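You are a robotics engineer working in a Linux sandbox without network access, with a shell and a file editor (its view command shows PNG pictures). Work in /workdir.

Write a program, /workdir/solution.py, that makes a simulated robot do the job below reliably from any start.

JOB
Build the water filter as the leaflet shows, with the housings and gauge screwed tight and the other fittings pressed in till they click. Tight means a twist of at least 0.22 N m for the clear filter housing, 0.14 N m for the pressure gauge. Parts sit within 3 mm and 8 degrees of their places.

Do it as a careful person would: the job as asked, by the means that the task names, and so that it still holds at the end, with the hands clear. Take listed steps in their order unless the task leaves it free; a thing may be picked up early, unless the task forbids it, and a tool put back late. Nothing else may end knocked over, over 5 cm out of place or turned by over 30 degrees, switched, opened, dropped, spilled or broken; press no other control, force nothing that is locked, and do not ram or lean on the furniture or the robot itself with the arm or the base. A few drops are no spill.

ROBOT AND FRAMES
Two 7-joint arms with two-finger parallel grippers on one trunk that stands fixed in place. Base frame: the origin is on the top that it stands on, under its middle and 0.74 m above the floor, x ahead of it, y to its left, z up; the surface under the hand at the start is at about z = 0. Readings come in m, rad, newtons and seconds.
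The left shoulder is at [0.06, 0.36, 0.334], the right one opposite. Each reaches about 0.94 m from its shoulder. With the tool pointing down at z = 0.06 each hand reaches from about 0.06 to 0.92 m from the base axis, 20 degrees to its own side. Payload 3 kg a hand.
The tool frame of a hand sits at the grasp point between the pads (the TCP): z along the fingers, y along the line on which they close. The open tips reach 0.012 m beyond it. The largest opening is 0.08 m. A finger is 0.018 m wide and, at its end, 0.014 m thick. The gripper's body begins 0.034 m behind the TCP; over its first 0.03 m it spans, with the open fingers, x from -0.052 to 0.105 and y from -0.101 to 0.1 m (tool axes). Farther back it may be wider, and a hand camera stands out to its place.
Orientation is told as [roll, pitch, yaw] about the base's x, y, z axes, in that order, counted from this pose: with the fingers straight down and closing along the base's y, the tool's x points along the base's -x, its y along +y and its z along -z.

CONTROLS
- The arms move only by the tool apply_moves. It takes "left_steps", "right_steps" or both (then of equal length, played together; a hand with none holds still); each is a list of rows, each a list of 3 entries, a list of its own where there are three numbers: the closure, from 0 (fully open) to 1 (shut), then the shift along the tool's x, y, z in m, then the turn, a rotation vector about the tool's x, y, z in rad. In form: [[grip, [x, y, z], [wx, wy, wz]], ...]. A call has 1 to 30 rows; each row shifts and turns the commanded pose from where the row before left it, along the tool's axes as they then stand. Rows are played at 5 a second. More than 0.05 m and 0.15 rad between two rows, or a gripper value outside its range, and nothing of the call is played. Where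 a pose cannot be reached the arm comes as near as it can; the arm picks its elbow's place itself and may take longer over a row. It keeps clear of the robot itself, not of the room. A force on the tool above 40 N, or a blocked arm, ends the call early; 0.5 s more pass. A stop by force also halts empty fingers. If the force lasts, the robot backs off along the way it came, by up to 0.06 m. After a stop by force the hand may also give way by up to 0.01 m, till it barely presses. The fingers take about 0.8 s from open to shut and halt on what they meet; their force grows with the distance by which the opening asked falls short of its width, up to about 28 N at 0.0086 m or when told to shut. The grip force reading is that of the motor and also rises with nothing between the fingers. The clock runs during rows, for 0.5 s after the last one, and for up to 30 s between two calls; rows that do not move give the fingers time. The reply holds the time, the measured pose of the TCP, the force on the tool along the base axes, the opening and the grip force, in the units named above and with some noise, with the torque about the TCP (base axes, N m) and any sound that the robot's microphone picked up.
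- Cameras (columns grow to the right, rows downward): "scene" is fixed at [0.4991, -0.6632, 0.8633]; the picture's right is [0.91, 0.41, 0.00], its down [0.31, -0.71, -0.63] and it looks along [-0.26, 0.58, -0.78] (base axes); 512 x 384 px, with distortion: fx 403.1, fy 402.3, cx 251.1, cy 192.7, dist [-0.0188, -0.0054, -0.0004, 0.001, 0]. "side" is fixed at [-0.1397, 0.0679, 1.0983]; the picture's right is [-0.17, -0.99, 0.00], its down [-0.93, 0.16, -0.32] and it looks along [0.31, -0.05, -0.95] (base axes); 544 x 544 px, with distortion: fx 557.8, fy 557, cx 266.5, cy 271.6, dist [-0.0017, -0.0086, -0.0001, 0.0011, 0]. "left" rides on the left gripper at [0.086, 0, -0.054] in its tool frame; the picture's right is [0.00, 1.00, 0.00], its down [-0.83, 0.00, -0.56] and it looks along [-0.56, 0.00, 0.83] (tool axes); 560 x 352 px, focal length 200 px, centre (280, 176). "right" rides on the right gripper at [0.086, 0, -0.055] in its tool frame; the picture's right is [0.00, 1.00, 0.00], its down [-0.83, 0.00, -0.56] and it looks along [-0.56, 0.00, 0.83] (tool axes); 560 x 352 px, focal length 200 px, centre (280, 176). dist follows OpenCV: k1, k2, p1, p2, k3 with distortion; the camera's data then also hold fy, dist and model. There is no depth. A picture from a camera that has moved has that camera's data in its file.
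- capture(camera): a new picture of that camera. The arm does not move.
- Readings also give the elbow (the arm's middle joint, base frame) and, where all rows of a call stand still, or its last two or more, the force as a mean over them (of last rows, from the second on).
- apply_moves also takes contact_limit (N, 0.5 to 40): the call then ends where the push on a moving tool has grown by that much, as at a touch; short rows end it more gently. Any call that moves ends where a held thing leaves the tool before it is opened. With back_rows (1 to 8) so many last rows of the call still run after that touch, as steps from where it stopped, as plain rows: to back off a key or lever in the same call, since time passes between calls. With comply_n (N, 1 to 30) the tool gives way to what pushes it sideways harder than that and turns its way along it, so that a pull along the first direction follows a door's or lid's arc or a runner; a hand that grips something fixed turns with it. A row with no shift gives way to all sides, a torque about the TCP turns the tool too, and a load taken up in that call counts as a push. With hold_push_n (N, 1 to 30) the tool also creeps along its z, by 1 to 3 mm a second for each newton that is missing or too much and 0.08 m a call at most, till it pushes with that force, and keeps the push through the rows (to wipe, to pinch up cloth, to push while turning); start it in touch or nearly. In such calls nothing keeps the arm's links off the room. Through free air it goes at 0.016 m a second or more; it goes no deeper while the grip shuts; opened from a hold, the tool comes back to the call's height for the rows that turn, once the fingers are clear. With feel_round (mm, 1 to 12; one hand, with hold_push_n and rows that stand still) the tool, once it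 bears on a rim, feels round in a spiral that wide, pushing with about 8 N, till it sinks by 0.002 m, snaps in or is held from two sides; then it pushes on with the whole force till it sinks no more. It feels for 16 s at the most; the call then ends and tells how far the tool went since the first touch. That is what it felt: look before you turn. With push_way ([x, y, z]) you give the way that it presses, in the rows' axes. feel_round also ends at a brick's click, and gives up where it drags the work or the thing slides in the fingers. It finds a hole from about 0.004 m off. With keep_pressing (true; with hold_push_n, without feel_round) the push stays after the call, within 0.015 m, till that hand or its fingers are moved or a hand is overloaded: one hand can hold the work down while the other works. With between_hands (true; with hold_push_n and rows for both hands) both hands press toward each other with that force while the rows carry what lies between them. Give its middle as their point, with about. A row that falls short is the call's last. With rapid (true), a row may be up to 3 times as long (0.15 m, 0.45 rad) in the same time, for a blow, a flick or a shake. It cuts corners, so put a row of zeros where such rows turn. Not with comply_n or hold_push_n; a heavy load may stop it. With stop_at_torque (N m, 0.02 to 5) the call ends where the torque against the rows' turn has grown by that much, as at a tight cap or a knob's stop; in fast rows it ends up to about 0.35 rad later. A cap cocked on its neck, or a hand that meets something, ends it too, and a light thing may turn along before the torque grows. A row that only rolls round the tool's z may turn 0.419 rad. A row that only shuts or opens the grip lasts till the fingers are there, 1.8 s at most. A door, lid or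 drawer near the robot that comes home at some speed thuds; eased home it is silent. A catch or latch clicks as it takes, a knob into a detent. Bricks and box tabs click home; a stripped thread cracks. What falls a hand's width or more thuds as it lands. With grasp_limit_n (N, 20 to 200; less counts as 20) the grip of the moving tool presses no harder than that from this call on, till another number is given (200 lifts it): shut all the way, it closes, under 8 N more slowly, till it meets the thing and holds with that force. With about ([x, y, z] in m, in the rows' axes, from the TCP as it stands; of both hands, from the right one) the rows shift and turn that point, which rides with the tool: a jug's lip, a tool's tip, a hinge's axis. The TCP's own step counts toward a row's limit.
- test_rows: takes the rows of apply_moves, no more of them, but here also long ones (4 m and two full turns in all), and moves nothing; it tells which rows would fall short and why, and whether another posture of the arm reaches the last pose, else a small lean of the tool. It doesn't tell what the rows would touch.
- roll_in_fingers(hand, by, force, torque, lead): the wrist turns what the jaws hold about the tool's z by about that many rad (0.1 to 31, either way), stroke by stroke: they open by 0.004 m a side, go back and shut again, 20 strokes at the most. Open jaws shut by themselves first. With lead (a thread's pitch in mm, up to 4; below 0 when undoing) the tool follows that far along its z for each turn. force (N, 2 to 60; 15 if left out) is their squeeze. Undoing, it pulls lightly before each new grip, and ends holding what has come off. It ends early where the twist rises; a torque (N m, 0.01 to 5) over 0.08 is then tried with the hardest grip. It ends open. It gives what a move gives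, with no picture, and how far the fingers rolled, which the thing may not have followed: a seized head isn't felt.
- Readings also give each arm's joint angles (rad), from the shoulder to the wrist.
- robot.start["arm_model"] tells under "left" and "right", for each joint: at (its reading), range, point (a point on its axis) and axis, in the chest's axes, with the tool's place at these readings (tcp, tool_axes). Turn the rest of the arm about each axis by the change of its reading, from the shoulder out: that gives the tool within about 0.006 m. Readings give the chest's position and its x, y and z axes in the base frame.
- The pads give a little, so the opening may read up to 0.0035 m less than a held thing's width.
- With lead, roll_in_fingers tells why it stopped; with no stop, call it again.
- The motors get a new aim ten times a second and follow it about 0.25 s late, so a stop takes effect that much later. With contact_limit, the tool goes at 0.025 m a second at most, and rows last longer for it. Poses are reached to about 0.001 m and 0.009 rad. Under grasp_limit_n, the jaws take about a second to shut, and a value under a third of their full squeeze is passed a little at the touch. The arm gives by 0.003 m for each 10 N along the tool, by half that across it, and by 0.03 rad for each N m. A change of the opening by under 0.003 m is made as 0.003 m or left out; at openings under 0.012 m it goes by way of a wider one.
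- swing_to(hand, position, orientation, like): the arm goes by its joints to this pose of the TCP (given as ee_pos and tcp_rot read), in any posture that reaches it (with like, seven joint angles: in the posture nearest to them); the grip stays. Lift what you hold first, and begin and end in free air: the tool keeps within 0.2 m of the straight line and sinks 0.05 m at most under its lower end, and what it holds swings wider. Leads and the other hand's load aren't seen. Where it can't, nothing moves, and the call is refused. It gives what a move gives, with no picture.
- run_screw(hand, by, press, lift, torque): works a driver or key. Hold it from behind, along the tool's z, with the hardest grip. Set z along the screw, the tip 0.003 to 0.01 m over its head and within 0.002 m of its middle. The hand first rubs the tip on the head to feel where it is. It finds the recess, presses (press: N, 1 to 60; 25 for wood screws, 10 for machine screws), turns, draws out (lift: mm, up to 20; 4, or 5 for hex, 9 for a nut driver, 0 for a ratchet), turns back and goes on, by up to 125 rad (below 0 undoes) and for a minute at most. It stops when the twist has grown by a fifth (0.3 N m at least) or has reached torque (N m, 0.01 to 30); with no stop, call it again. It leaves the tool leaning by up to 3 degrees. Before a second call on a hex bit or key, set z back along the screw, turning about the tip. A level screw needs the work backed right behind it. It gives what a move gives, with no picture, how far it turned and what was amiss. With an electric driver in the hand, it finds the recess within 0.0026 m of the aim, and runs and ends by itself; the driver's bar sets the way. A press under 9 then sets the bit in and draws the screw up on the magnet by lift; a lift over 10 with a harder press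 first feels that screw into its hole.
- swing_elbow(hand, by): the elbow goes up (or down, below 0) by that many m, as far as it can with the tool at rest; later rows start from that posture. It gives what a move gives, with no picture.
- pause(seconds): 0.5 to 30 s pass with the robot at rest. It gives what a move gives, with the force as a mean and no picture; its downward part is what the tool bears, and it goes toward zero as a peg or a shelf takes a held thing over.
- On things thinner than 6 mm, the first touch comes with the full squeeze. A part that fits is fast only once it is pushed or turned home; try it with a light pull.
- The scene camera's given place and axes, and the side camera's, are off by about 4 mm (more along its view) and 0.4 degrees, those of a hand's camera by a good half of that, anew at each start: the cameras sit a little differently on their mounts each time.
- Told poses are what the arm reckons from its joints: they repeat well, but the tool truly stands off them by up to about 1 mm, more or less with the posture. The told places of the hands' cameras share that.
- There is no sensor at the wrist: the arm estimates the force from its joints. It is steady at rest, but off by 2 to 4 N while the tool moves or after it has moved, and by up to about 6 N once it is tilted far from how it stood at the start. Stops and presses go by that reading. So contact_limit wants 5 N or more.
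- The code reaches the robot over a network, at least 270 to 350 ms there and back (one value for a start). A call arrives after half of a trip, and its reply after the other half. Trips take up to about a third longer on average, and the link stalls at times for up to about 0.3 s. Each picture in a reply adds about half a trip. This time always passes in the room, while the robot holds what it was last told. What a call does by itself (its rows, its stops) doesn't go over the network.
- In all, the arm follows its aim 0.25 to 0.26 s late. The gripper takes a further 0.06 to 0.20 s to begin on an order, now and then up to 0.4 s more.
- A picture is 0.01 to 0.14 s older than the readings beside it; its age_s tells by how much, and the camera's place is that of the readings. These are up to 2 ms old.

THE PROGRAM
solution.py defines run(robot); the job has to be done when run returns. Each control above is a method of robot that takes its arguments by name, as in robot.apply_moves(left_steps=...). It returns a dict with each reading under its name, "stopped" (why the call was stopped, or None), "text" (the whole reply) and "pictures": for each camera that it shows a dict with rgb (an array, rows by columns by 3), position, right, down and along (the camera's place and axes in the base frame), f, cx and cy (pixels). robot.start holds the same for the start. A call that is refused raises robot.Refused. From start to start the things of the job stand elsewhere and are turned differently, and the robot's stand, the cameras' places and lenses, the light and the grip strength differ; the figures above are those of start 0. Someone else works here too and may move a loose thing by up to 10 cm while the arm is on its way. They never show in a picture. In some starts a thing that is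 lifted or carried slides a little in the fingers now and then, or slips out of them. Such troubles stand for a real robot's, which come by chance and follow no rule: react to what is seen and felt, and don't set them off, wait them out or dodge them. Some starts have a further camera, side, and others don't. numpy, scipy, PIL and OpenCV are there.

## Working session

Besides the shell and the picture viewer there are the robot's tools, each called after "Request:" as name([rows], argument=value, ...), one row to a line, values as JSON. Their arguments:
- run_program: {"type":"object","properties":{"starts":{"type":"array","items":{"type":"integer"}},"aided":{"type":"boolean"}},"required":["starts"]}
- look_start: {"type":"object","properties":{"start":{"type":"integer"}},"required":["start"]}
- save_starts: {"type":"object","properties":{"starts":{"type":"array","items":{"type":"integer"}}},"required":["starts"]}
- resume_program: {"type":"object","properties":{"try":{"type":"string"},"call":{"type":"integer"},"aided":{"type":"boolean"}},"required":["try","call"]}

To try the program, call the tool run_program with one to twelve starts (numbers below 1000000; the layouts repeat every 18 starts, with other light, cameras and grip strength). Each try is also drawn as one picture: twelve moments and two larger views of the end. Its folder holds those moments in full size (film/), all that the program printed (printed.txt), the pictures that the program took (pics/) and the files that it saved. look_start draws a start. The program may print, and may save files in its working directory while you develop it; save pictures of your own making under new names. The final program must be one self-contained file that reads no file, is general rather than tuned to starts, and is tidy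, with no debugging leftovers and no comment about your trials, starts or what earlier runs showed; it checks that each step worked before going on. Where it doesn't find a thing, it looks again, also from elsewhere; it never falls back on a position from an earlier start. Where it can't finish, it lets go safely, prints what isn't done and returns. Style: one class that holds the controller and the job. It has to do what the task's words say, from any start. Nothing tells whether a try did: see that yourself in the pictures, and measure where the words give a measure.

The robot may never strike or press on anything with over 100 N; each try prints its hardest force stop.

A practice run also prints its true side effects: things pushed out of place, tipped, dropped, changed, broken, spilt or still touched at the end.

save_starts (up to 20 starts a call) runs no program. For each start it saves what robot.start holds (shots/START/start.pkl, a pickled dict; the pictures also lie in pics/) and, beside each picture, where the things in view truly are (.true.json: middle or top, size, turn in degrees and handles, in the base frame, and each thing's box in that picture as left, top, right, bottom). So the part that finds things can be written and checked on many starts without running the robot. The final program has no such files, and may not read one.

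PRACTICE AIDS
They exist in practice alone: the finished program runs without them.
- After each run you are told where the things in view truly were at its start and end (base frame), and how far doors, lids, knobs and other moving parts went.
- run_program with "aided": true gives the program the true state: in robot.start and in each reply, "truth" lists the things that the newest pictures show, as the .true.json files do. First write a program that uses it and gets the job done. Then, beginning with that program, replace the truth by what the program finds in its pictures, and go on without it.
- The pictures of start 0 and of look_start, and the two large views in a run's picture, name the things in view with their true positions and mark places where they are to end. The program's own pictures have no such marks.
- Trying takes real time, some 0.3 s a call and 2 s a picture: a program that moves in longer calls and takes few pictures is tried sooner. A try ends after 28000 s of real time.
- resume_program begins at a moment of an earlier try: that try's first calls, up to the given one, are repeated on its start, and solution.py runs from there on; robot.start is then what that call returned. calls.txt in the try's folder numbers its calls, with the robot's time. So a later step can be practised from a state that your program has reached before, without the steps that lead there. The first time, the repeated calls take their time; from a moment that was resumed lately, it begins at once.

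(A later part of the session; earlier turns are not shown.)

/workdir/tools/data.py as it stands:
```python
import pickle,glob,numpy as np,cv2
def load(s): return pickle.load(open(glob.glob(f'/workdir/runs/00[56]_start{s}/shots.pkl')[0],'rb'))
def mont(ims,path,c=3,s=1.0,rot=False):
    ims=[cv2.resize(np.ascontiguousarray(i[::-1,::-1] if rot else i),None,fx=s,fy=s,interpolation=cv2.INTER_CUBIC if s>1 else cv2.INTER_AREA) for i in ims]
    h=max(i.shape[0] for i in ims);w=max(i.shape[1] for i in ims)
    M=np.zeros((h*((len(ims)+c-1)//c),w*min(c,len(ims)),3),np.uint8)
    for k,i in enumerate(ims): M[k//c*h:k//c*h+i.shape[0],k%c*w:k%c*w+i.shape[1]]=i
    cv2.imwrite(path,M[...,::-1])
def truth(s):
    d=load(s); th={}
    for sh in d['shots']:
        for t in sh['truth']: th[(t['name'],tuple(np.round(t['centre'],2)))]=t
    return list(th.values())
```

View /workdir/runs/036_start239/film.png

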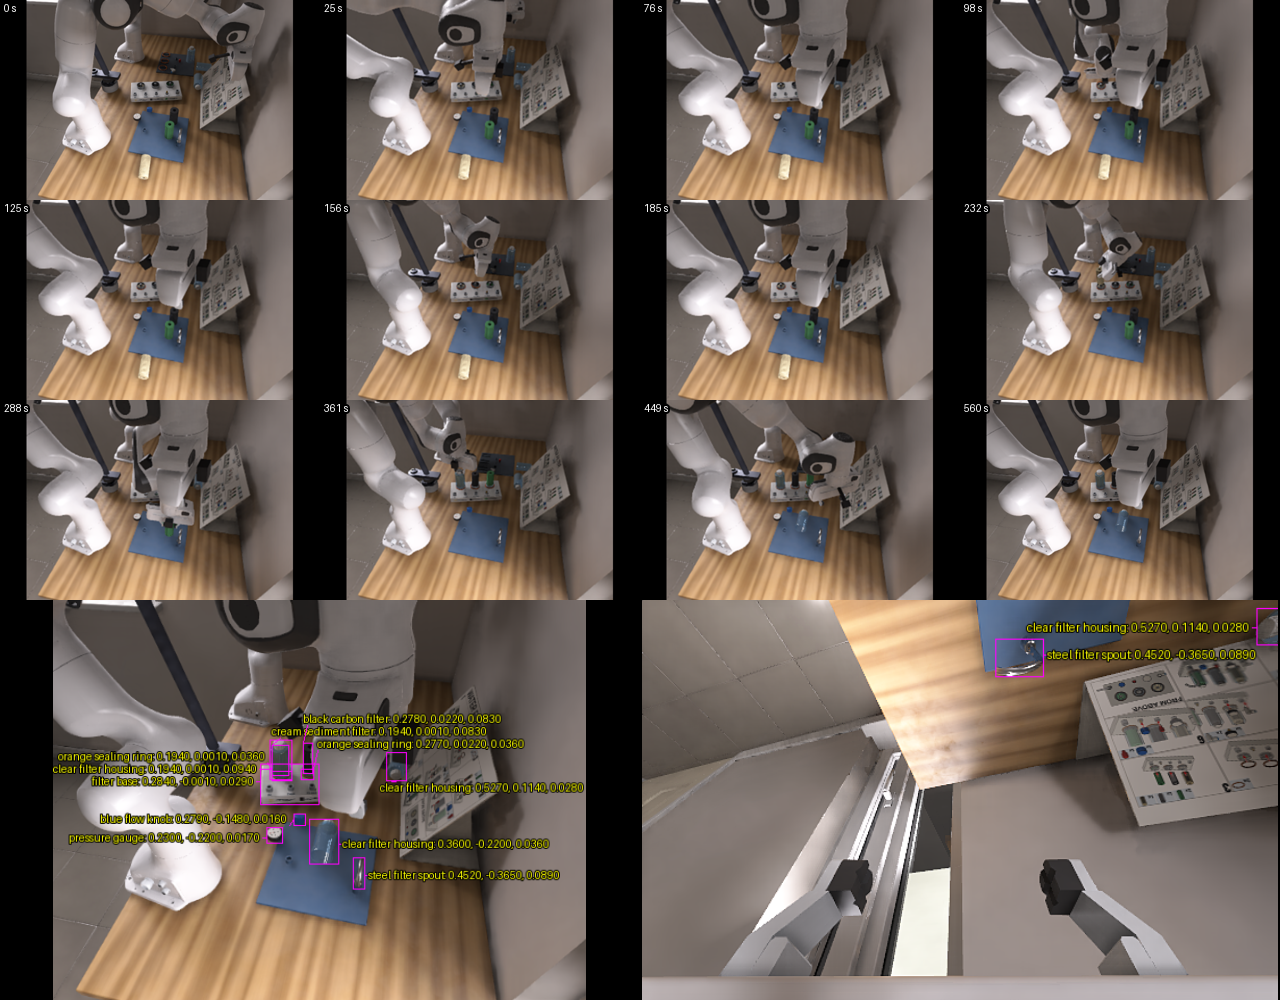

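Request:
save_starts(starts=[239])

```text
shots/239: start.pkl, pics/000_scene.true.json, pics/000_right.true.json, pics/000_left.true.json, pics/000_side.true.json
```

```bash
cd /workdir; ls runs/036_start239/pics/*.png | tail -40 | xargs -n1 basename | tr '\n' ' '; echo; sed -n 1,380p src/34_search.py
```

```text
182_left.png 184_left.png 191_left.png 193_left.png 196_left.png 201_left.png 203_left.png 210_left.png 212_left.png 215_left.png 220_right.png 222_right.png 242_left.png 244_left.png 250_left.png 252_left.png 260_left.png 264_right.png 266_right.png 268_right.png 271_right.png 273_right.png 277_left.png 279_left.png 283_right.png 285_right.png 287_right.png 289_right.png 291_right.png 293_right.png 296_right.png 298_right.png 301_left.png 303_left.png 306_right.png 308_right.png 312_left.png 314_left.png 317_left.png 319_left.png 


# --------------------------------------------------------- finding things

CLEAR_SCORE = {"base": 1.5, "leaflet": 1.6, "grey board": 1.3, "blue board": 1.45, "spout": 1.45, "elbow": 1.5,
               "stopper": 1.55}
PLAIN = ("white", "steel", "black")
MOUNT_DOUBT = (0.003, 0.003)


def grain_map(view):
    """How strongly, and along which doubled angle, edges run near each pixel."""
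    xx, yy, xy = (cv2.transform(a * b, np.ones((1, 3))) for a, b in
                  ((view.slope_x, view.slope_x), (view.slope_y, view.slope_y), (view.slope_x, view.slope_y)))
    scale = view.free / (1.3 * cv2.GaussianBlur(xx + yy, (0, 0), 2.5) + 2 * view.faint ** 2)
    return cv2.GaussianBlur(cv2.merge([(yy - xx) * scale, -2 * xy * scale]), (0, 0), 1.2)


def read_view(picture, mount, tool, opening):
    view = make_view(picture, mount, tool, opening)
    view.tones, view.grain = tone_map(view), grain_map(view)
    return view


@functools.lru_cache(None)
def probes(kind):
    """A few points of a thing's faces, edges and axes, enough to rate many poses quickly."""
    shape = SHAPES[kind]
    faces = skin(shape, 400)
    colours, picks, weights = np.array(faces.colours), [], []
    for colour in sorted(set(faces.colours) - {None}):
        own = np.flatnonzero(colours == colour)
        share = len(own) / len(colours)
        chosen = own[np.unique(np.linspace(0, len(own) - 1, 8 + int(90 * share)).astype(int))]
        picks += list(chosen)
        weights += [(share + 0.18) / len(chosen)] * len(chosen)
    main = "white" if kind == "gauge" else max(set(colours[picks]), key=list(colours).count)
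    stride = 1 + (len(shape.points) + 2 * len(shape.side_rod)) // 110
    rims, side_rod = shape.points[::stride], shape.side_rod[::stride]
    ways = np.array([way for way in itertools.product((-1, 0, 1), repeat=3) if any(way)])
    open_to = np.array([cast(shape, eye, rims - eye, 0.15 * MM).min(1) > 1 for eye in shape.middle + ways])
    spine = shape.start[side_rod] + shape.axis[side_rod] * shape.side_height[::stride, None]
    return Record(points=faces.points[picks], normals=faces.normals[picks], weights=np.array(weights) / sum(weights),
                  colours=colours[picks], main_colour=main, hull=np.vstack([faces.points[::4], rims]), rims=rims,
                  rim_ways=shape.tangents[::stride], ways=ways / np.linalg.norm(ways, axis=1)[:, None], open_to=open_to,
                  spine=spine, side_rod=side_rod)


def rate_poses(kind, poses, views):
    """How well the colours and edges of the views agree with the thing at each pose; about 1 at best."""
    shape, probe = SHAPES[kind], probes(kind)
    total, weight = np.zeros(len(poses)), np.full(len(poses), 1e-6)
    tangents = np.float32(np.vstack([probe.rim_ways] + [shape.axis[probe.side_rod]] * 2).T)
    for view in views:
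        height, width = view.tones.shape
        seen = inverse(camera_pose(view))[:3] @ poses
        eyes = np.float32(-np.einsum("nij,ni->nj", seen[:, :, :3], seen[:, :, 3]))
        turns, shifts = np.split(np.float32(lens_of(view) @ seen), [3], axis=2)

        def places(points):
            x, y, z = (turns @ np.float32(points) + shifts).transpose(1, 0, 2)
            x, y = x / np.maximum(z, 1e-3), y / np.maximum(z, 1e-3)
            return x, y, np.int32(y.clip(0, height - 1) + 0.5) * width + np.int32(x.clip(0, width - 1) + 0.5)

        tones = view.tones.ravel()[places(probe.points.T)[2]]
        facing = np.maximum(eyes @ probe.normals.T - np.sum(probe.points * probe.normals, 1), 0) * probe.weights
        match = np.empty(tones.shape, np.float32)
        for colour in set(probe.colours):
            match[:, probe.colours == colour] = TONE_TABLE[colour][tones[:, probe.colours == colour]]
        shown = facing * (tones != UNSEEN) / (facing.sum(1, keepdims=True) + 1e-9)

        across = np.cross(shape.axis, eyes[:, None] - shape.start)
        across = (across * (shape.radius / (np.linalg.norm(across, axis=2) + 1e-9))[..., None])[:, probe.side_rod]
        edges = np.concatenate([np.broadcast_to(probe.rims, (len(poses),) + probe.rims.shape),
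                                probe.spine + across, probe.spine - across], 1)
        x, y, index = places(edges.transpose(0, 2, 1))
        dx, dy, dz = (turns @ tangents).transpose(1, 0, 2)
        dx, dy = dx - x * dz, dy - y * dz
        run = np.hypot(dx, dy) + 1e-9
        grain = view.grain.reshape(-1, 2)[index]
        along = (grain[..., 0] * (dx * dx - dy * dy) + grain[..., 1] * 2 * dx * dy) / run ** 2
        run[:, :len(probe.rims)] *= probe.open_to[np.argmax((eyes - shape.middle) @ probe.ways.T, 1)]

        nearness = 1 / np.linalg.norm(eyes - shape.middle, axis=1).clip(0.15) ** 2
        run /= run.sum(1, keepdims=True)
        total += nearness * (0.5 * np.sum(shown * match, 1) + np.sum(run * along, 1))
        weight += nearness * (0.1 + 0.9 * np.maximum(shown.sum(1), 0.9 * np.sum(run * view.free.ravel()[index], 1)))
    return total / weight


def floor_under(points, things):
    """The height of the base's deck for points over it, else that of the table."""
    bases = [thing for thing in things if thing.kind == "base"]
    return DECK * MM * (room_round(bases, points * (1, 1, 0) + 0.02 * Z, 0.005) < 0.005)


def twins_of(kind, things):
    """The middles of the known things that could be taken for one of this kind."""
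    return [middle_of(thing) for thing in things if thing.kind == kind or {thing.kind, kind} == set(SOCKETS)]


def silhouette(view, pose, points):
    """The pixels within the outline of a solid made of the points, and a little beyond."""
    points, mask = carry(pose, points), np.zeros_like(view.free)
    pixels = np.int32(project(view, points[local(camera_pose(view), points)[:, 2] > 0.03]))
    if len(pixels):
        cv2.fillConvexPoly(mask, cv2.convexHull(pixels), 1)
    return cv2.dilate(mask, np.ones((3, 3))) > 0


def screened(view, things, kinds=("housing", *COLLARS)):
    """A view in which the things of these kinds are blanked out."""
    free = view.free.copy()
    for thing in things:
        if thing.kind in kinds:
            free[silhouette(view, thing.pose, probes(thing.kind).hull)] = 0
    blanked = dict(free=free, tones=np.where(free > 0, view.tones, UNSEEN), grain=view.grain * free[..., None])
    return Record(**{**vars(view), **blanked})


def streak_map(view):
    shade = np.uint8(45 * np.log(view.rgb + 8))
    return (cv2.absdiff(shade, cv2.medianBlur(shade, 21)).max(2).clip(5, 15) - np.float32(5)) / 10


def telltale_map(view, kind, others):
    """How much each pixel beside the bulky things looks like the thing, by its colour or the spout's streaks.

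    On the white base, a plain part shows by being dark or streaky.
    """
    colour, bare = probes(kind).main_colour, screened(view, others, ("housing", "leaflet", *COLLARS)).free
    image = TONE_TABLE[colour][view.tones]
    if kind == "spout":
        image = cv2.blur(np.sqrt(image) * streak_map(view), (3, 3))
    for base in (thing for thing in others if thing.kind == "base" and colour in PLAIN):
        inside = silhouette(view, base.pose, (CORNERS * (146, 71, DECK / 2) + DECK / 2 * Z) * MM)
        image[inside] = np.maximum(cv2.blur(streak_map(view), (5, 5)), TONE_TABLE["black"][view.tones])[inside]
        collars = [circle(24, z, 8) + np.append(place, 0) * MM for place in COLLARS.values() for z in (DECK, 51)]
        bare[inside if kind in FURNITURE else silhouette(view, base.pose, np.vstack(collars))] = 0
    return cv2.merge([(image + 2 * (kind == "gauge") * TONE_TABLE["brass"][view.tones]) * bare, bare])


def ballot(kind, views, low, high, others, step, heights):
    """A grid of points over an area, and for each how well the views agree that the thing is there."""
    columns, rows = size = tuple(np.int32((np.subtract(high, low)[:2]) / step) + 1)
    spots = np.stack(np.meshgrid(low[0] + step * np.arange(columns), low[1] + step * np.arange(rows), heights), -1)
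    tally = np.zeros((rows, columns, len(heights), 2), np.float32)
    for view in views:
        image, camera = telltale_map(view, kind, others), lens_of(view) @ inverse(camera_pose(view))[:3]
        for k, height in enumerate(heights):
            plane = camera @ np.array([[step, 0, low[0]], [0, step, low[1]], [0, 0, height], [0, 0, 1]])
            tally[:, :, k] += cv2.warpPerspective(image, plane, size, flags=cv2.WARP_INVERSE_MAP | cv2.INTER_LINEAR)
    return spots, tally[..., 0] / (tally[..., 1] + 0.5)


def lying_poses(kind, views, low, high, others):
    """Guesses for the spout lying flat: for each way round, where its hook covers the most votes."""
    step, poses = 0.003, []
    if kind == "spout":
        spots, votes = ballot(kind, views, low, high, others, step, [0.012])
        for heading, side in itertools.product(spins(90), (-1, 1)):
            axes = heading @ turn(side * math.pi / 2 * X)
            line = np.int32(np.round(probes(kind).spine @ axes[:2].T / step))
            cover = sum(np.roll(votes, (-y, -x), (0, 1)) for x, y in line)
            poses.append(frame(spots.reshape(-1, 3)[cover.argmax()], axes))
    return poses


def patches(kind, views, low, high, others):
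    """Yields clusters of points with many votes for the thing, the likeliest first."""
    reach = SHAPES[kind].reach
    step, top = max(0.003, reach / 15), 1.6 * min(reach, 0.06)
    heights = np.arange(0.005, top + DECK * MM * (kind not in FURNITURE), top / 8)
    spots, votes = ballot(kind, views, low, high, others, step, heights)
    votes **= 2
    likely = votes > 0.05
    votes[likely] *= room_round([t for t in others if "board" not in t.kind], spots[likely]) > 0.004
    votes[likely] *= spots[likely][:, 2] < floor_under(spots[likely], others) + top
    for twin in twins_of(kind, others):
        votes *= np.linalg.norm(spots[..., :2] - twin[:2], axis=3) > (0.14 if kind in SOCKETS else 0.04)
    wider = cv2.getStructuringElement(cv2.MORPH_ELLIPSE, (2 * int(1.1 * reach / step) + 1,) * 2)
    peaks = cv2.morphologyEx(cv2.GaussianBlur(votes, (0, 0), 0.25 * reach / step), cv2.MORPH_TOPHAT, wider).max(2)
    while peaks.max() > 0.005:
        away = np.linalg.norm(spots[..., 0, :2] - spots[np.unravel_index(peaks.argmax(), peaks.shape)][0, :2], axis=2)
        peaks[away < reach] = 0
        yield spots[away < 0.8 * reach].reshape(-1, 3), votes[away < 0.8 * reach].ravel().astype(float) ** 2 + 1e-9


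def scatter(kind, spots, votes, count, others, dice):
    """Random poses of a thing at rest that pass through the spots."""
    probe = probes(kind)
    yaw, spin = dice.uniform(-math.pi, math.pi, (2, count))
    draw = dice.random(count) * (kind not in FURNITURE)
    tilt = np.where(draw < 0.25, 0, np.where(draw < 0.65, math.pi / 2, np.arccos(dice.uniform(-1, 1, count))))
    spin = np.where(draw < 0.65, np.sign(spin) * tilt, spin)
    yaw = yaw / 5 - math.pi / 2 if kind in FURNITURE and kind != "base" else yaw
    poses = np.tile(np.eye(4), (count, 1, 1))
    poses[:, :3, :3] = Rotation.from_euler("ZYZ", np.column_stack([yaw, tilt, spin])).as_matrix()
    anchors = dice.choice(probe.points[probe.colours == probe.main_colour], (12, count)).mean(0)
    through = dice.choice(spots, (12, count), p=votes / votes.sum()).mean(0)
    poses[:, :3, 3] = through - np.einsum("nij,nj->ni", poses[:, :3, :3], anchors)
    poses[:, 2, 3] += floor_under(through, others) + dice.uniform(0, 0.016, count) - foot_of(kind, poses)
    poses[:, 2, 3] *= kind not in FURNITURE
    return poses


def foot_of(kind, poses):
    return (poses[..., 2, :3] @ probes(kind).hull.T).min(-1) + poses[..., 2, 3]


def landmarks(kind, poses):
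    """Points of a thing that tell its poses apart, whatever its turn about a round axis."""
    marks = SHAPES[kind].middle + 0.7 * SHAPES[kind].reach * np.array([Z, -Z] + [X] * (kind not in ROUND))
    return (poses[:, :3, :3] @ marks.T + poses[:, :3, 3:]).reshape(len(poses), -1)


def climb(kind, poses, rate, dice, keep=15, rounds=11):
    """Improves the best of the poses by ever smaller random steps. Gives a few unlike ones, the best first."""
    shape, flat = SHAPES[kind], kind in FURNITURE
    scores = rate(poses)
    for stage in np.linspace(0, 1, rounds):
        marks, open_scores, best = landmarks(kind, poses), scores.copy(), []
        while len(best) < keep * 0.2 ** stage and np.isfinite(open_scores.max()):
            best.append(open_scores.argmax())
            open_scores[np.linalg.norm(marks - marks[best[-1]], axis=1) < 0.6 * shape.reach] = -np.inf
        poses, scores = poses[best], scores[best]
        if stage == 1:
            return poses
        young = np.repeat(poses, 14 * keep // max(len(poses), keep // 3), 0)
        steps = 0.25 * 0.25 ** stage * dice.standard_t(3, (len(young), 6)) * (dice.random((len(young), 6)) < 0.6)
        steps *= (0.08, 0.08, 0, 0, 0, 0.5) if flat else np.append(shape.half.clip(0.012, 0.04), (1.3, 1.3, 1.3))
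        change = np.tile(np.eye(4), (len(young), 1, 1))
        change[:, :3, :3] = Rotation.from_rotvec(steps[:, 3:]).as_matrix()
        pivots = dice.choice(probes(kind).points, (2, len(young))).mean(0)
        change[:, :3, 3] = steps[:, :3] + pivots - np.einsum("nij,nj->ni", change[:, :3, :3], pivots)
        young = young @ change
        poses, scores = np.concatenate([poses, young]), np.concatenate([scores, rate(young)])


def leeway(shift, spin, axes=np.eye(3)):
    """How far a pose may be off: metres along and radians about the given axes."""
    return np.kron(np.eye(2), axes) * np.concatenate([np.ones(3) * shift, np.ones(3) * spin])


def refine(sightings, spreads=(2.5, 2, 1.5, 1, 1), mounts=()):
    """Moves things, and camera mounts, within their leeway till their outlines lie on the pictures' edges.

    A sighting is a view and a thing with shape, pose, leeway and screens. Each thing is also given
    `fit`, the share of its outline that lies on an edge, and `shown`, the length of that outline.
    """
    things = list({id(thing): thing for _, thing in sightings}.values())
    columns = {id(item): 6 * k + np.arange(6) for k, item in enumerate(things + list(mounts))}
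    moved = np.zeros(6 * len(columns))
    for spread in spreads:
        stiffness, pull = np.eye(len(moved)), -moved
        for thing in things:
            thing.fit, thing.shown = 0.0, 1e-9
        for view, thing in sightings:
            points, pixels, normals = trace(view, thing.shape, thing.pose, thing.screens)
            if len(points) < 4:
                continue
            offsets, clear = find_edges(view, pixels, normals, spread)
            rates, camera = pixel_rates(view, points, normals), camera_pose(view)
            slopes = np.hstack([rates, np.cross(points - middle_of(thing), rates)]) @ thing.leeway
            index = columns[id(thing)]
            if id(view.mount) in columns:
                turning = np.cross(points - camera[:3, 3], rates)
                slopes = np.hstack([slopes, -np.hstack([rates, turning]) @ leeway(*MOUNT_DOUBT, camera[:3, :3])])
                index = np.concatenate([index, columns[id(view.mount)]])
            weights = clear / (1 + (offsets / (0.6 * spread)) ** 2) ** 2 / (0.5 + spread) ** 2
            weights *= min(1, 150 / len(points))
            stiffness[np.ix_(index, index)] += slopes.T @ (slopes * weights[:, None])
            pull[index] += slopes.T @ (weights * offsets)
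            zoom = np.linalg.norm(rates, axis=1) * MM
            thing.fit += np.sum(zoom * clear / (1 + (offsets / (0.8 + 0.3 * zoom)) ** 4))
            thing.shown += zoom.sum()
        step = np.linalg.solve(stiffness, pull)
        moved += step
        for thing in things:
            change = thing.leeway @ step[columns[id(thing)]]
            thing.pose = shifted(turned(thing.pose, turn(change[3:]), middle_of(thing)), change[:3])
            thing.fit /= thing.shown
        for mount in mounts:
            change = leeway(*MOUNT_DOUBT) @ step[columns[id(mount)]]
            mount.error = mount.error @ frame(change[:3], turn(change[3:]))


def make_thing(kind, pose, play=None, screens=()):
    return Record(kind=kind, shape=SHAPES[kind], pose=pose, leeway=play, screens=list(screens), fit=0.0, shown=0.0)


def middle_of(thing):
    return carry(thing.pose, thing.shape.middle)


def room_round(things, points, enough=0.03):
    """Distances from points to the nearest of the things, as far as they are under `enough`."""
    room = np.full(len(points), enough)
    for thing in things:
        own = local(thing.pose, points)
        near = np.flatnonzero(np.all(np.abs(own - thing.shape.middle) < thing.shape.half + enough, 1))
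        if len(near):
            room[near] = np.minimum(room[near], clearance(thing.shape, own[near]))
    return room


def best_views(views, place, count):
    def remoteness(view):
        return length(camera_pose(view)[:3, 3] - place) + (not in_sight(view, place[None])[0])

    return sorted(views, key=remoteness)[:count]


def socket_feet(kind, things):
    """Where the foot of a fitting is when it stands in one of the boards' sockets."""
    stem, radius = STEMS.get(kind, (0, 0))
    return [carry(thing.pose, np.array([x, y, top - stem]) * MM) for thing in things
            for x, y, top, bore in SOCKETS.get(thing.kind, ()) if 0 < bore - radius < 1]


def likely_poses(kind, things, dice):
    """Guesses for the things whose colour alone does not give them away."""
    if kind == "leaflet":
        draws = dice.uniform((0.45, -0.2, -1.75), (0.75, 0.3, -1.4), (600, 3))
        return [frame((x, y, 0), turn(yaw * Z)) for x, y, yaw in draws]
    return [frame(foot, turn(spin * Z) @ turn(0.06 * Y)) for foot in socket_feet(kind, things)
            for spin in np.arange(0, 2 * math.pi, 0.1) if kind == "spout"]


def resting(kind, others):
    """A rating of how natural poses are for a thing at rest, and the leeway that it has there."""
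    feet = np.reshape(socket_feet(kind, others), (-1, 1, 3))
    twins = np.reshape(twins_of(kind, others), (-1, 1, 3))
    tables = np.reshape([thing.pose[:3, 3] - TABLE_SIZE / 2 for thing in others if thing.kind == "walls"], (-1, 1, 3))
    bases = [thing for thing in others if thing.kind == "base" and kind not in ("ring", *FURNITURE)]
    apart = 0.22 if kind in SOCKETS else 0.02 if kind == "ring" else 0.045

    def natural(poses):
        foot, middles = foot_of(kind, poses), poses[:, :3, :3] @ SHAPES[kind].middle + poses[:, :3, 3]
        floor, upright = floor_under(middles, others), poses[:, 2, 2] > 0.98
        afloat = np.clip(foot - floor - 0.018, 0, 0.005) + np.maximum(-0.002 - foot, 0)
        averted = (poses[:, 0, 1] < 0.7) * (kind in FURNITURE[1:])
        propped = (middles[:, 2] > floor + 0.04) * ~upright * (kind == "spout")
        socketed = np.exp(-np.sum((poses[:, :3, 3] - feet) ** 2, 2) / 0.003 ** 2).sum(0) * upright
        taken = np.sum(np.linalg.norm(middles - twins, axis=2) < apart, 0) + (room_round(bases, middles, 0.0) < 0)
        taken += np.any(np.abs(middles - tables)[..., :2] > TABLE_SIZE[:2] / 2 - 0.01, (0, 2))
        return 0.03 * (poses[:, 2, 2] > 0.99) + 0.3 * socketed - 0.4 * propped - 20 * afloat - averted - taken

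    return natural, leeway((0.01, 0.01, 0), 0.05 * Z) if kind in FURNITURE else leeway(0.004, 0.15)


def circle(radius, height, count):
    return np.array([radius * spin[:, 0] + height * Z for spin in spins(count)]) * MM


def doubts_about(thing, views, others):
    """What speaks against a find: it lies in or behind other things, or, being the spout, it shows no streaks."""
    hull = carry(thing.pose, probes(thing.kind).hull)
    shown, framed = (np.mean([in_sight(view, hull, screens) for view in views]) for screens in (others, ()))
    doubts = min(0.3, 2 * np.mean(room_round(others, hull) < -0.003)) + 0.5 * max(0, 0.5 - shown / (framed + 1e-9))
    if thing.kind == "spout":
        leaflets = [other for other in others if other.kind == "leaflet"]
        spine = carry(thing.pose, probes("spout").spine)
        streaks = [sample(telltale_map(view, "spout", leaflets), project(view, spine))[:, 0] for view in views]
        doubts += 1.5 * max(0, 0.3 - np.mean(streaks) / (framed + 1e-9))
    return doubts


def settle(kind, poses, views, others, dice):
    """The thing at the best pose to be reached from the guesses, with a `score` of about 1 if it is there."""
    def rate(poses):
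        return rate_poses(kind, poses, past_others) + natural(poses)

    natural, play = resting(kind, others)
    views = best_views(views, carry(poses.mean(0), SHAPES[kind].middle), 10 if kind == "leaflet" else 5)
    past_others = views if kind in FURNITURE else [screened(view, others) for view in views]
    found = [make_thing(kind, pose, play, others) for pose in climb(kind, poses, rate, dice)]
    for thing in found:
        refine([(view, thing) for view in views])
        halo = middle_of(thing) + 1.2 * thing.shape.reach * np.array([level(k * math.pi / 8) for k in range(16)])
```

```bash
cd /workdir; cat src/32_colour.py; cat tools/pics.py
```

```text
# ---------------------------------------------------------------- colours

# Mean and spread of warmth (red over blue), greenness and lightness, all as logarithms.
TONES = {
    "wood": ((0.53, 0.06, 0.0), (0.10, 0.035, 0.30)),
    "white": ((0.0, 0.0, 0.55), (0.06, 0.03, 0.38)),
    "cream": ((0.23, 0.07, 0.25), (0.07, 0.03, 0.50)),
    "clear": ((-0.33, 0.02, 0.45), (0.09, 0.03, 0.30)),
    "grey": ((-0.23, -0.01, -0.2), (0.06, 0.03, 0.22)),
    "black": ((-0.17, -0.03, -0.9), (0.14, 0.04, 0.45)),
    "azure": ((-0.55, 0.0, -0.15), (0.10, 0.03, 0.28)),
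    "blue": ((-1.1, 0.02, -0.15), (0.22, 0.07, 0.45)),
    "red": ((1.0, -0.47, -0.3), (0.28, 0.13, 0.50)),
    "orange": ((0.97, -0.04, -0.15), (0.17, 0.05, 0.35)),
    "green": ((-0.23, 0.46, -0.1), (0.12, 0.10, 0.50)),
}
PALE = ("white", "cream", "clear", "steel")
TONE_LOW, TONE_STEP, TONE_BINS = np.float32([-1.4, -0.6, -1.3]), np.float32([0.025, 0.0125, 0.1]), (110, 92, 23)


def tone_table():
    """For each colour, how likely a pixel of each tone belongs to it; the last entries are UNSEEN and GLARE."""
    grid = np.indices(TONE_BINS).reshape(3, -1).T * TONE_STEP + TONE_LOW
    odds = {name: (1 + np.sum(((grid - mean) / spread) ** 2, 1) / 12) ** -7.5 / np.prod(spread) ** 0.5
            for name, (mean, spread) in TONES.items()}
    total = sum(odds.values()) + 0.05
    odds["blue"] = odds["blue"] * np.clip(-0.5 - 1.4 * grid[:, 0], 0, 1)
    odds["black"] = odds["black"] + 0.7 * odds["grey"]
    odds["steel"] = odds["white"] + odds["black"] + odds["clear"] + 0.5 * odds["cream"]
    odds["brass"] = total * np.clip(12 * grid[:, 1] - 1.6, 0, 1) * (grid[:, 0] > 0.55)
    return {name: np.float32([*share / total, 0, 0.85 * (name in PALE)]) for name, share in odds.items()}


TONE_TABLE = tone_table()
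UNSEEN = int(np.prod(TONE_BINS))
GLARE = UNSEEN + 1


def colour_cast(warmth, greenness, weight):
    """The shift of warmth and greenness that best explains the pixels as table, boards and white things."""
    span, step = (np.arange(-40, 41), np.arange(-20, 21)), TONE_STEP[:2]
    counts = np.histogram2d(warmth.ravel() / step[0], greenness.ravel() / step[1], weights=weight.ravel(),
                            bins=(np.arange(-56.5, 57), np.arange(-28.5, 29)))[0]
    grid = np.stack(np.meshgrid(*span, indexing="ij"), -1) * step
    likely = sum(np.exp(-0.5 * np.sum(((grid - TONES[name][0][:2]) / TONES[name][1][:2]) ** 2, -1)) * share
                 for name, share in (("white", 1), ("wood", 0.6), ("azure", 0.6), ("grey", 0.3)))
    fit = cv2.matchTemplate(np.float32(counts), np.float32(np.log1p(likely / 0.05)), cv2.TM_CCORR)
    return (np.unravel_index(fit.argmax(), fit.shape) - np.array([16, 8])) * step


def tone_map(view):
    """Each pixel's entry in the tone table. Lightness is told against the table top round about."""
    def blurred(image):
        small = cv2.resize(np.float32(image), None, fx=1 / 16, fy=1 / 16, interpolation=cv2.INTER_AREA)
        return cv2.GaussianBlur(small, (0, 0), 4) + 0.01 * small.mean() + 1e-9

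    def near(name):
        (warm, green, _), (spread, _, _) = TONES[name]
        return (np.abs(warmth - warm) < 1.4 * spread) & (np.abs(greenness - green) < 0.06)

    red, green, blue = cv2.split(np.log(view.rgb + 2))
    light = (red + green + blue) / 3 - math.log(140)
    warmth, greenness = red - blue + 0.09 * light, green - (red + blue) / 2
    clipped = view.rgb > 0.95 * cv2.blur(view.rgb, (5, 5)).max((0, 1)).clip(210)
    weight = (~clipped.any(2) * (2 - view.free))[::4, ::4]
    cast_warmth, cast_greenness = colour_cast(warmth[::4, ::4], greenness[::4, ::4], weight)
    lost_red = clipped[..., 0] * 2 * np.maximum(greenness - float(cast_greenness) - 0.06, 0)
    warmth, greenness = warmth - float(cast_warmth) + lost_red, greenness - float(cast_greenness) - lost_red / 2
    known = {name: near(name) * view.free * share for name, share in (("wood", 1), ("azure", 1), ("white", 0.05))}
    usual = blurred(sum(mask * (light - TONES[name][0][2]) for name, mask in known.items()))
    light -= cv2.resize(usual / blurred(sum(known.values())), light.shape[::-1])
    bins = [np.int32((value - low) / step + 0.5)
            for value, low, step in zip((warmth, greenness, light), TONE_LOW, TONE_STEP)]
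    tones = np.ravel_multi_index(bins, TONE_BINS, mode="clip")
    tones[clipped[..., 1] & (np.abs(warmth) < 0.2)] = GLARE
    return np.where(view.free > 0, tones, UNSEEN).astype(np.int32)


def tones_at(view, points):
    pixels = np.int32(project(view, points).clip(0, np.array(view.tones.shape[::-1]) - 1) + 0.5)
    return view.tones[pixels[..., 1], pixels[..., 0]]
"""pics.py RUN call[:x0,y0,x1,y1] ... : montage of a run's pictures by my call numbers"""
import sys; from replay import *; from data import mont
d,R=replies(sys.argv[1]); ims=[]
for a in sys.argv[2:]:
    n,_,box=a.partition(':'); im=list(dec(R[int(n)][2])['pictures'].values())[0]['rgb']
    if box: x0,y0,x1,y1=map(int,box.split(',')); im=im[y0:y1,x0:x1]
    im=np.clip(im*(245/np.percentile(im,99.5)),0,255).astype(np.uint8); k=560/im.shape[1]
    ims.append(cv2.putText(cv2.resize(im,None,fx=k,fy=k,interpolation=cv2.INTER_CUBIC),n,(4,16),0,.6,(255,0,255),2))
mont(ims,'/tmp/p.png',2 if len(ims)<5 else 3)
```

```bash
cd /workdir/tools; export OMP_NUM_THREADS=1; cat > /tmp/a.py <<'E'
import cv2,numpy as np
from data import mont
ims=[]
for n in ('252_left','260_left','264_right','266_right','268_right','271_right'):
    im=cv2.imread(f'/workdir/runs/036_start239/pics/{n}.png')[...,::-1].copy()
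    ims.append(cv2.putText(im,n,(4,16),0,.6,(255,0,255),2))
mont(ims,'/tmp/p.png',2)
E
python < /tmp/a.py; sed -n 200,232p ../runs/036_start239/calls.txt | tr '\n' ';'; ls ../runs/036_start239; for n in 250_left 252_left 260_left; do cat ../runs/036_start239/pics/$n.json | tr -d '\n ' | cut -c1-400; echo; done
```

```text
200 391.4 s apply_moves;201 395.0 s apply_moves;202 397.8 s swing_to;203 399.3 s apply_moves;204 404.4 s swing_to;205 404.7 s capture;206 406.2 s apply_moves;207 406.5 s capture;208 410.3 s apply_moves;209 412.2 s apply_moves;210 413.8 s apply_moves;211 415.9 s apply_moves;212 420.4 s swing_to;213 420.7 s capture;214 422.7 s apply_moves;215 423.0 s capture;216 425.5 s apply_moves;217 426.6 s apply_moves;218 428.8 s apply_moves;219 430.6 s apply_moves;220 432.0 s apply_moves;221 434.0 s swing_to;222 434.4 s capture;223 438.1 s swing_to;224 439.6 s apply_moves;225 441.2 s swing_to;226 441.6 s capture;227 443.8 s swing_to;228 444.1 s capture;229 448.8 s swing_to;230 449.1 s capture;231 451.5 s swing_to;232 451.9 s capture;calls.txt
film
film.png
pics
printed.txt
solution.py
{"position":[0.3608,-0.1763,0.2182],"right":[0.9999,-0.0161,0.0043],"down":[-0.0157,-0.8262,0.5631],"along":[-0.0054,-0.5631,-0.8264],"f":200.2,"cx":280.0,"cy":176.0,"age_s":0.045}

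{"position":[0.359,-0.1759,0.1112],"right":[1.0,0.0019,-0.0037],"down":[0.0037,-0.8232,0.5678],"along":[-0.002,-0.5678,-0.8232],"f":200.2,"cx":280.0,"cy":176.0,"age_s":0.037}

{"position":[0.3619,-0.0694,0.1877],"right":[1.0,-0.0086,0.0007],"down":[-0.0062,-0.6511,0.759],"along":[-0.0061,-0.759,-0.6511],"f":200.2,"cx":280.0,"cy":176.0,"age_s":0.031}
```

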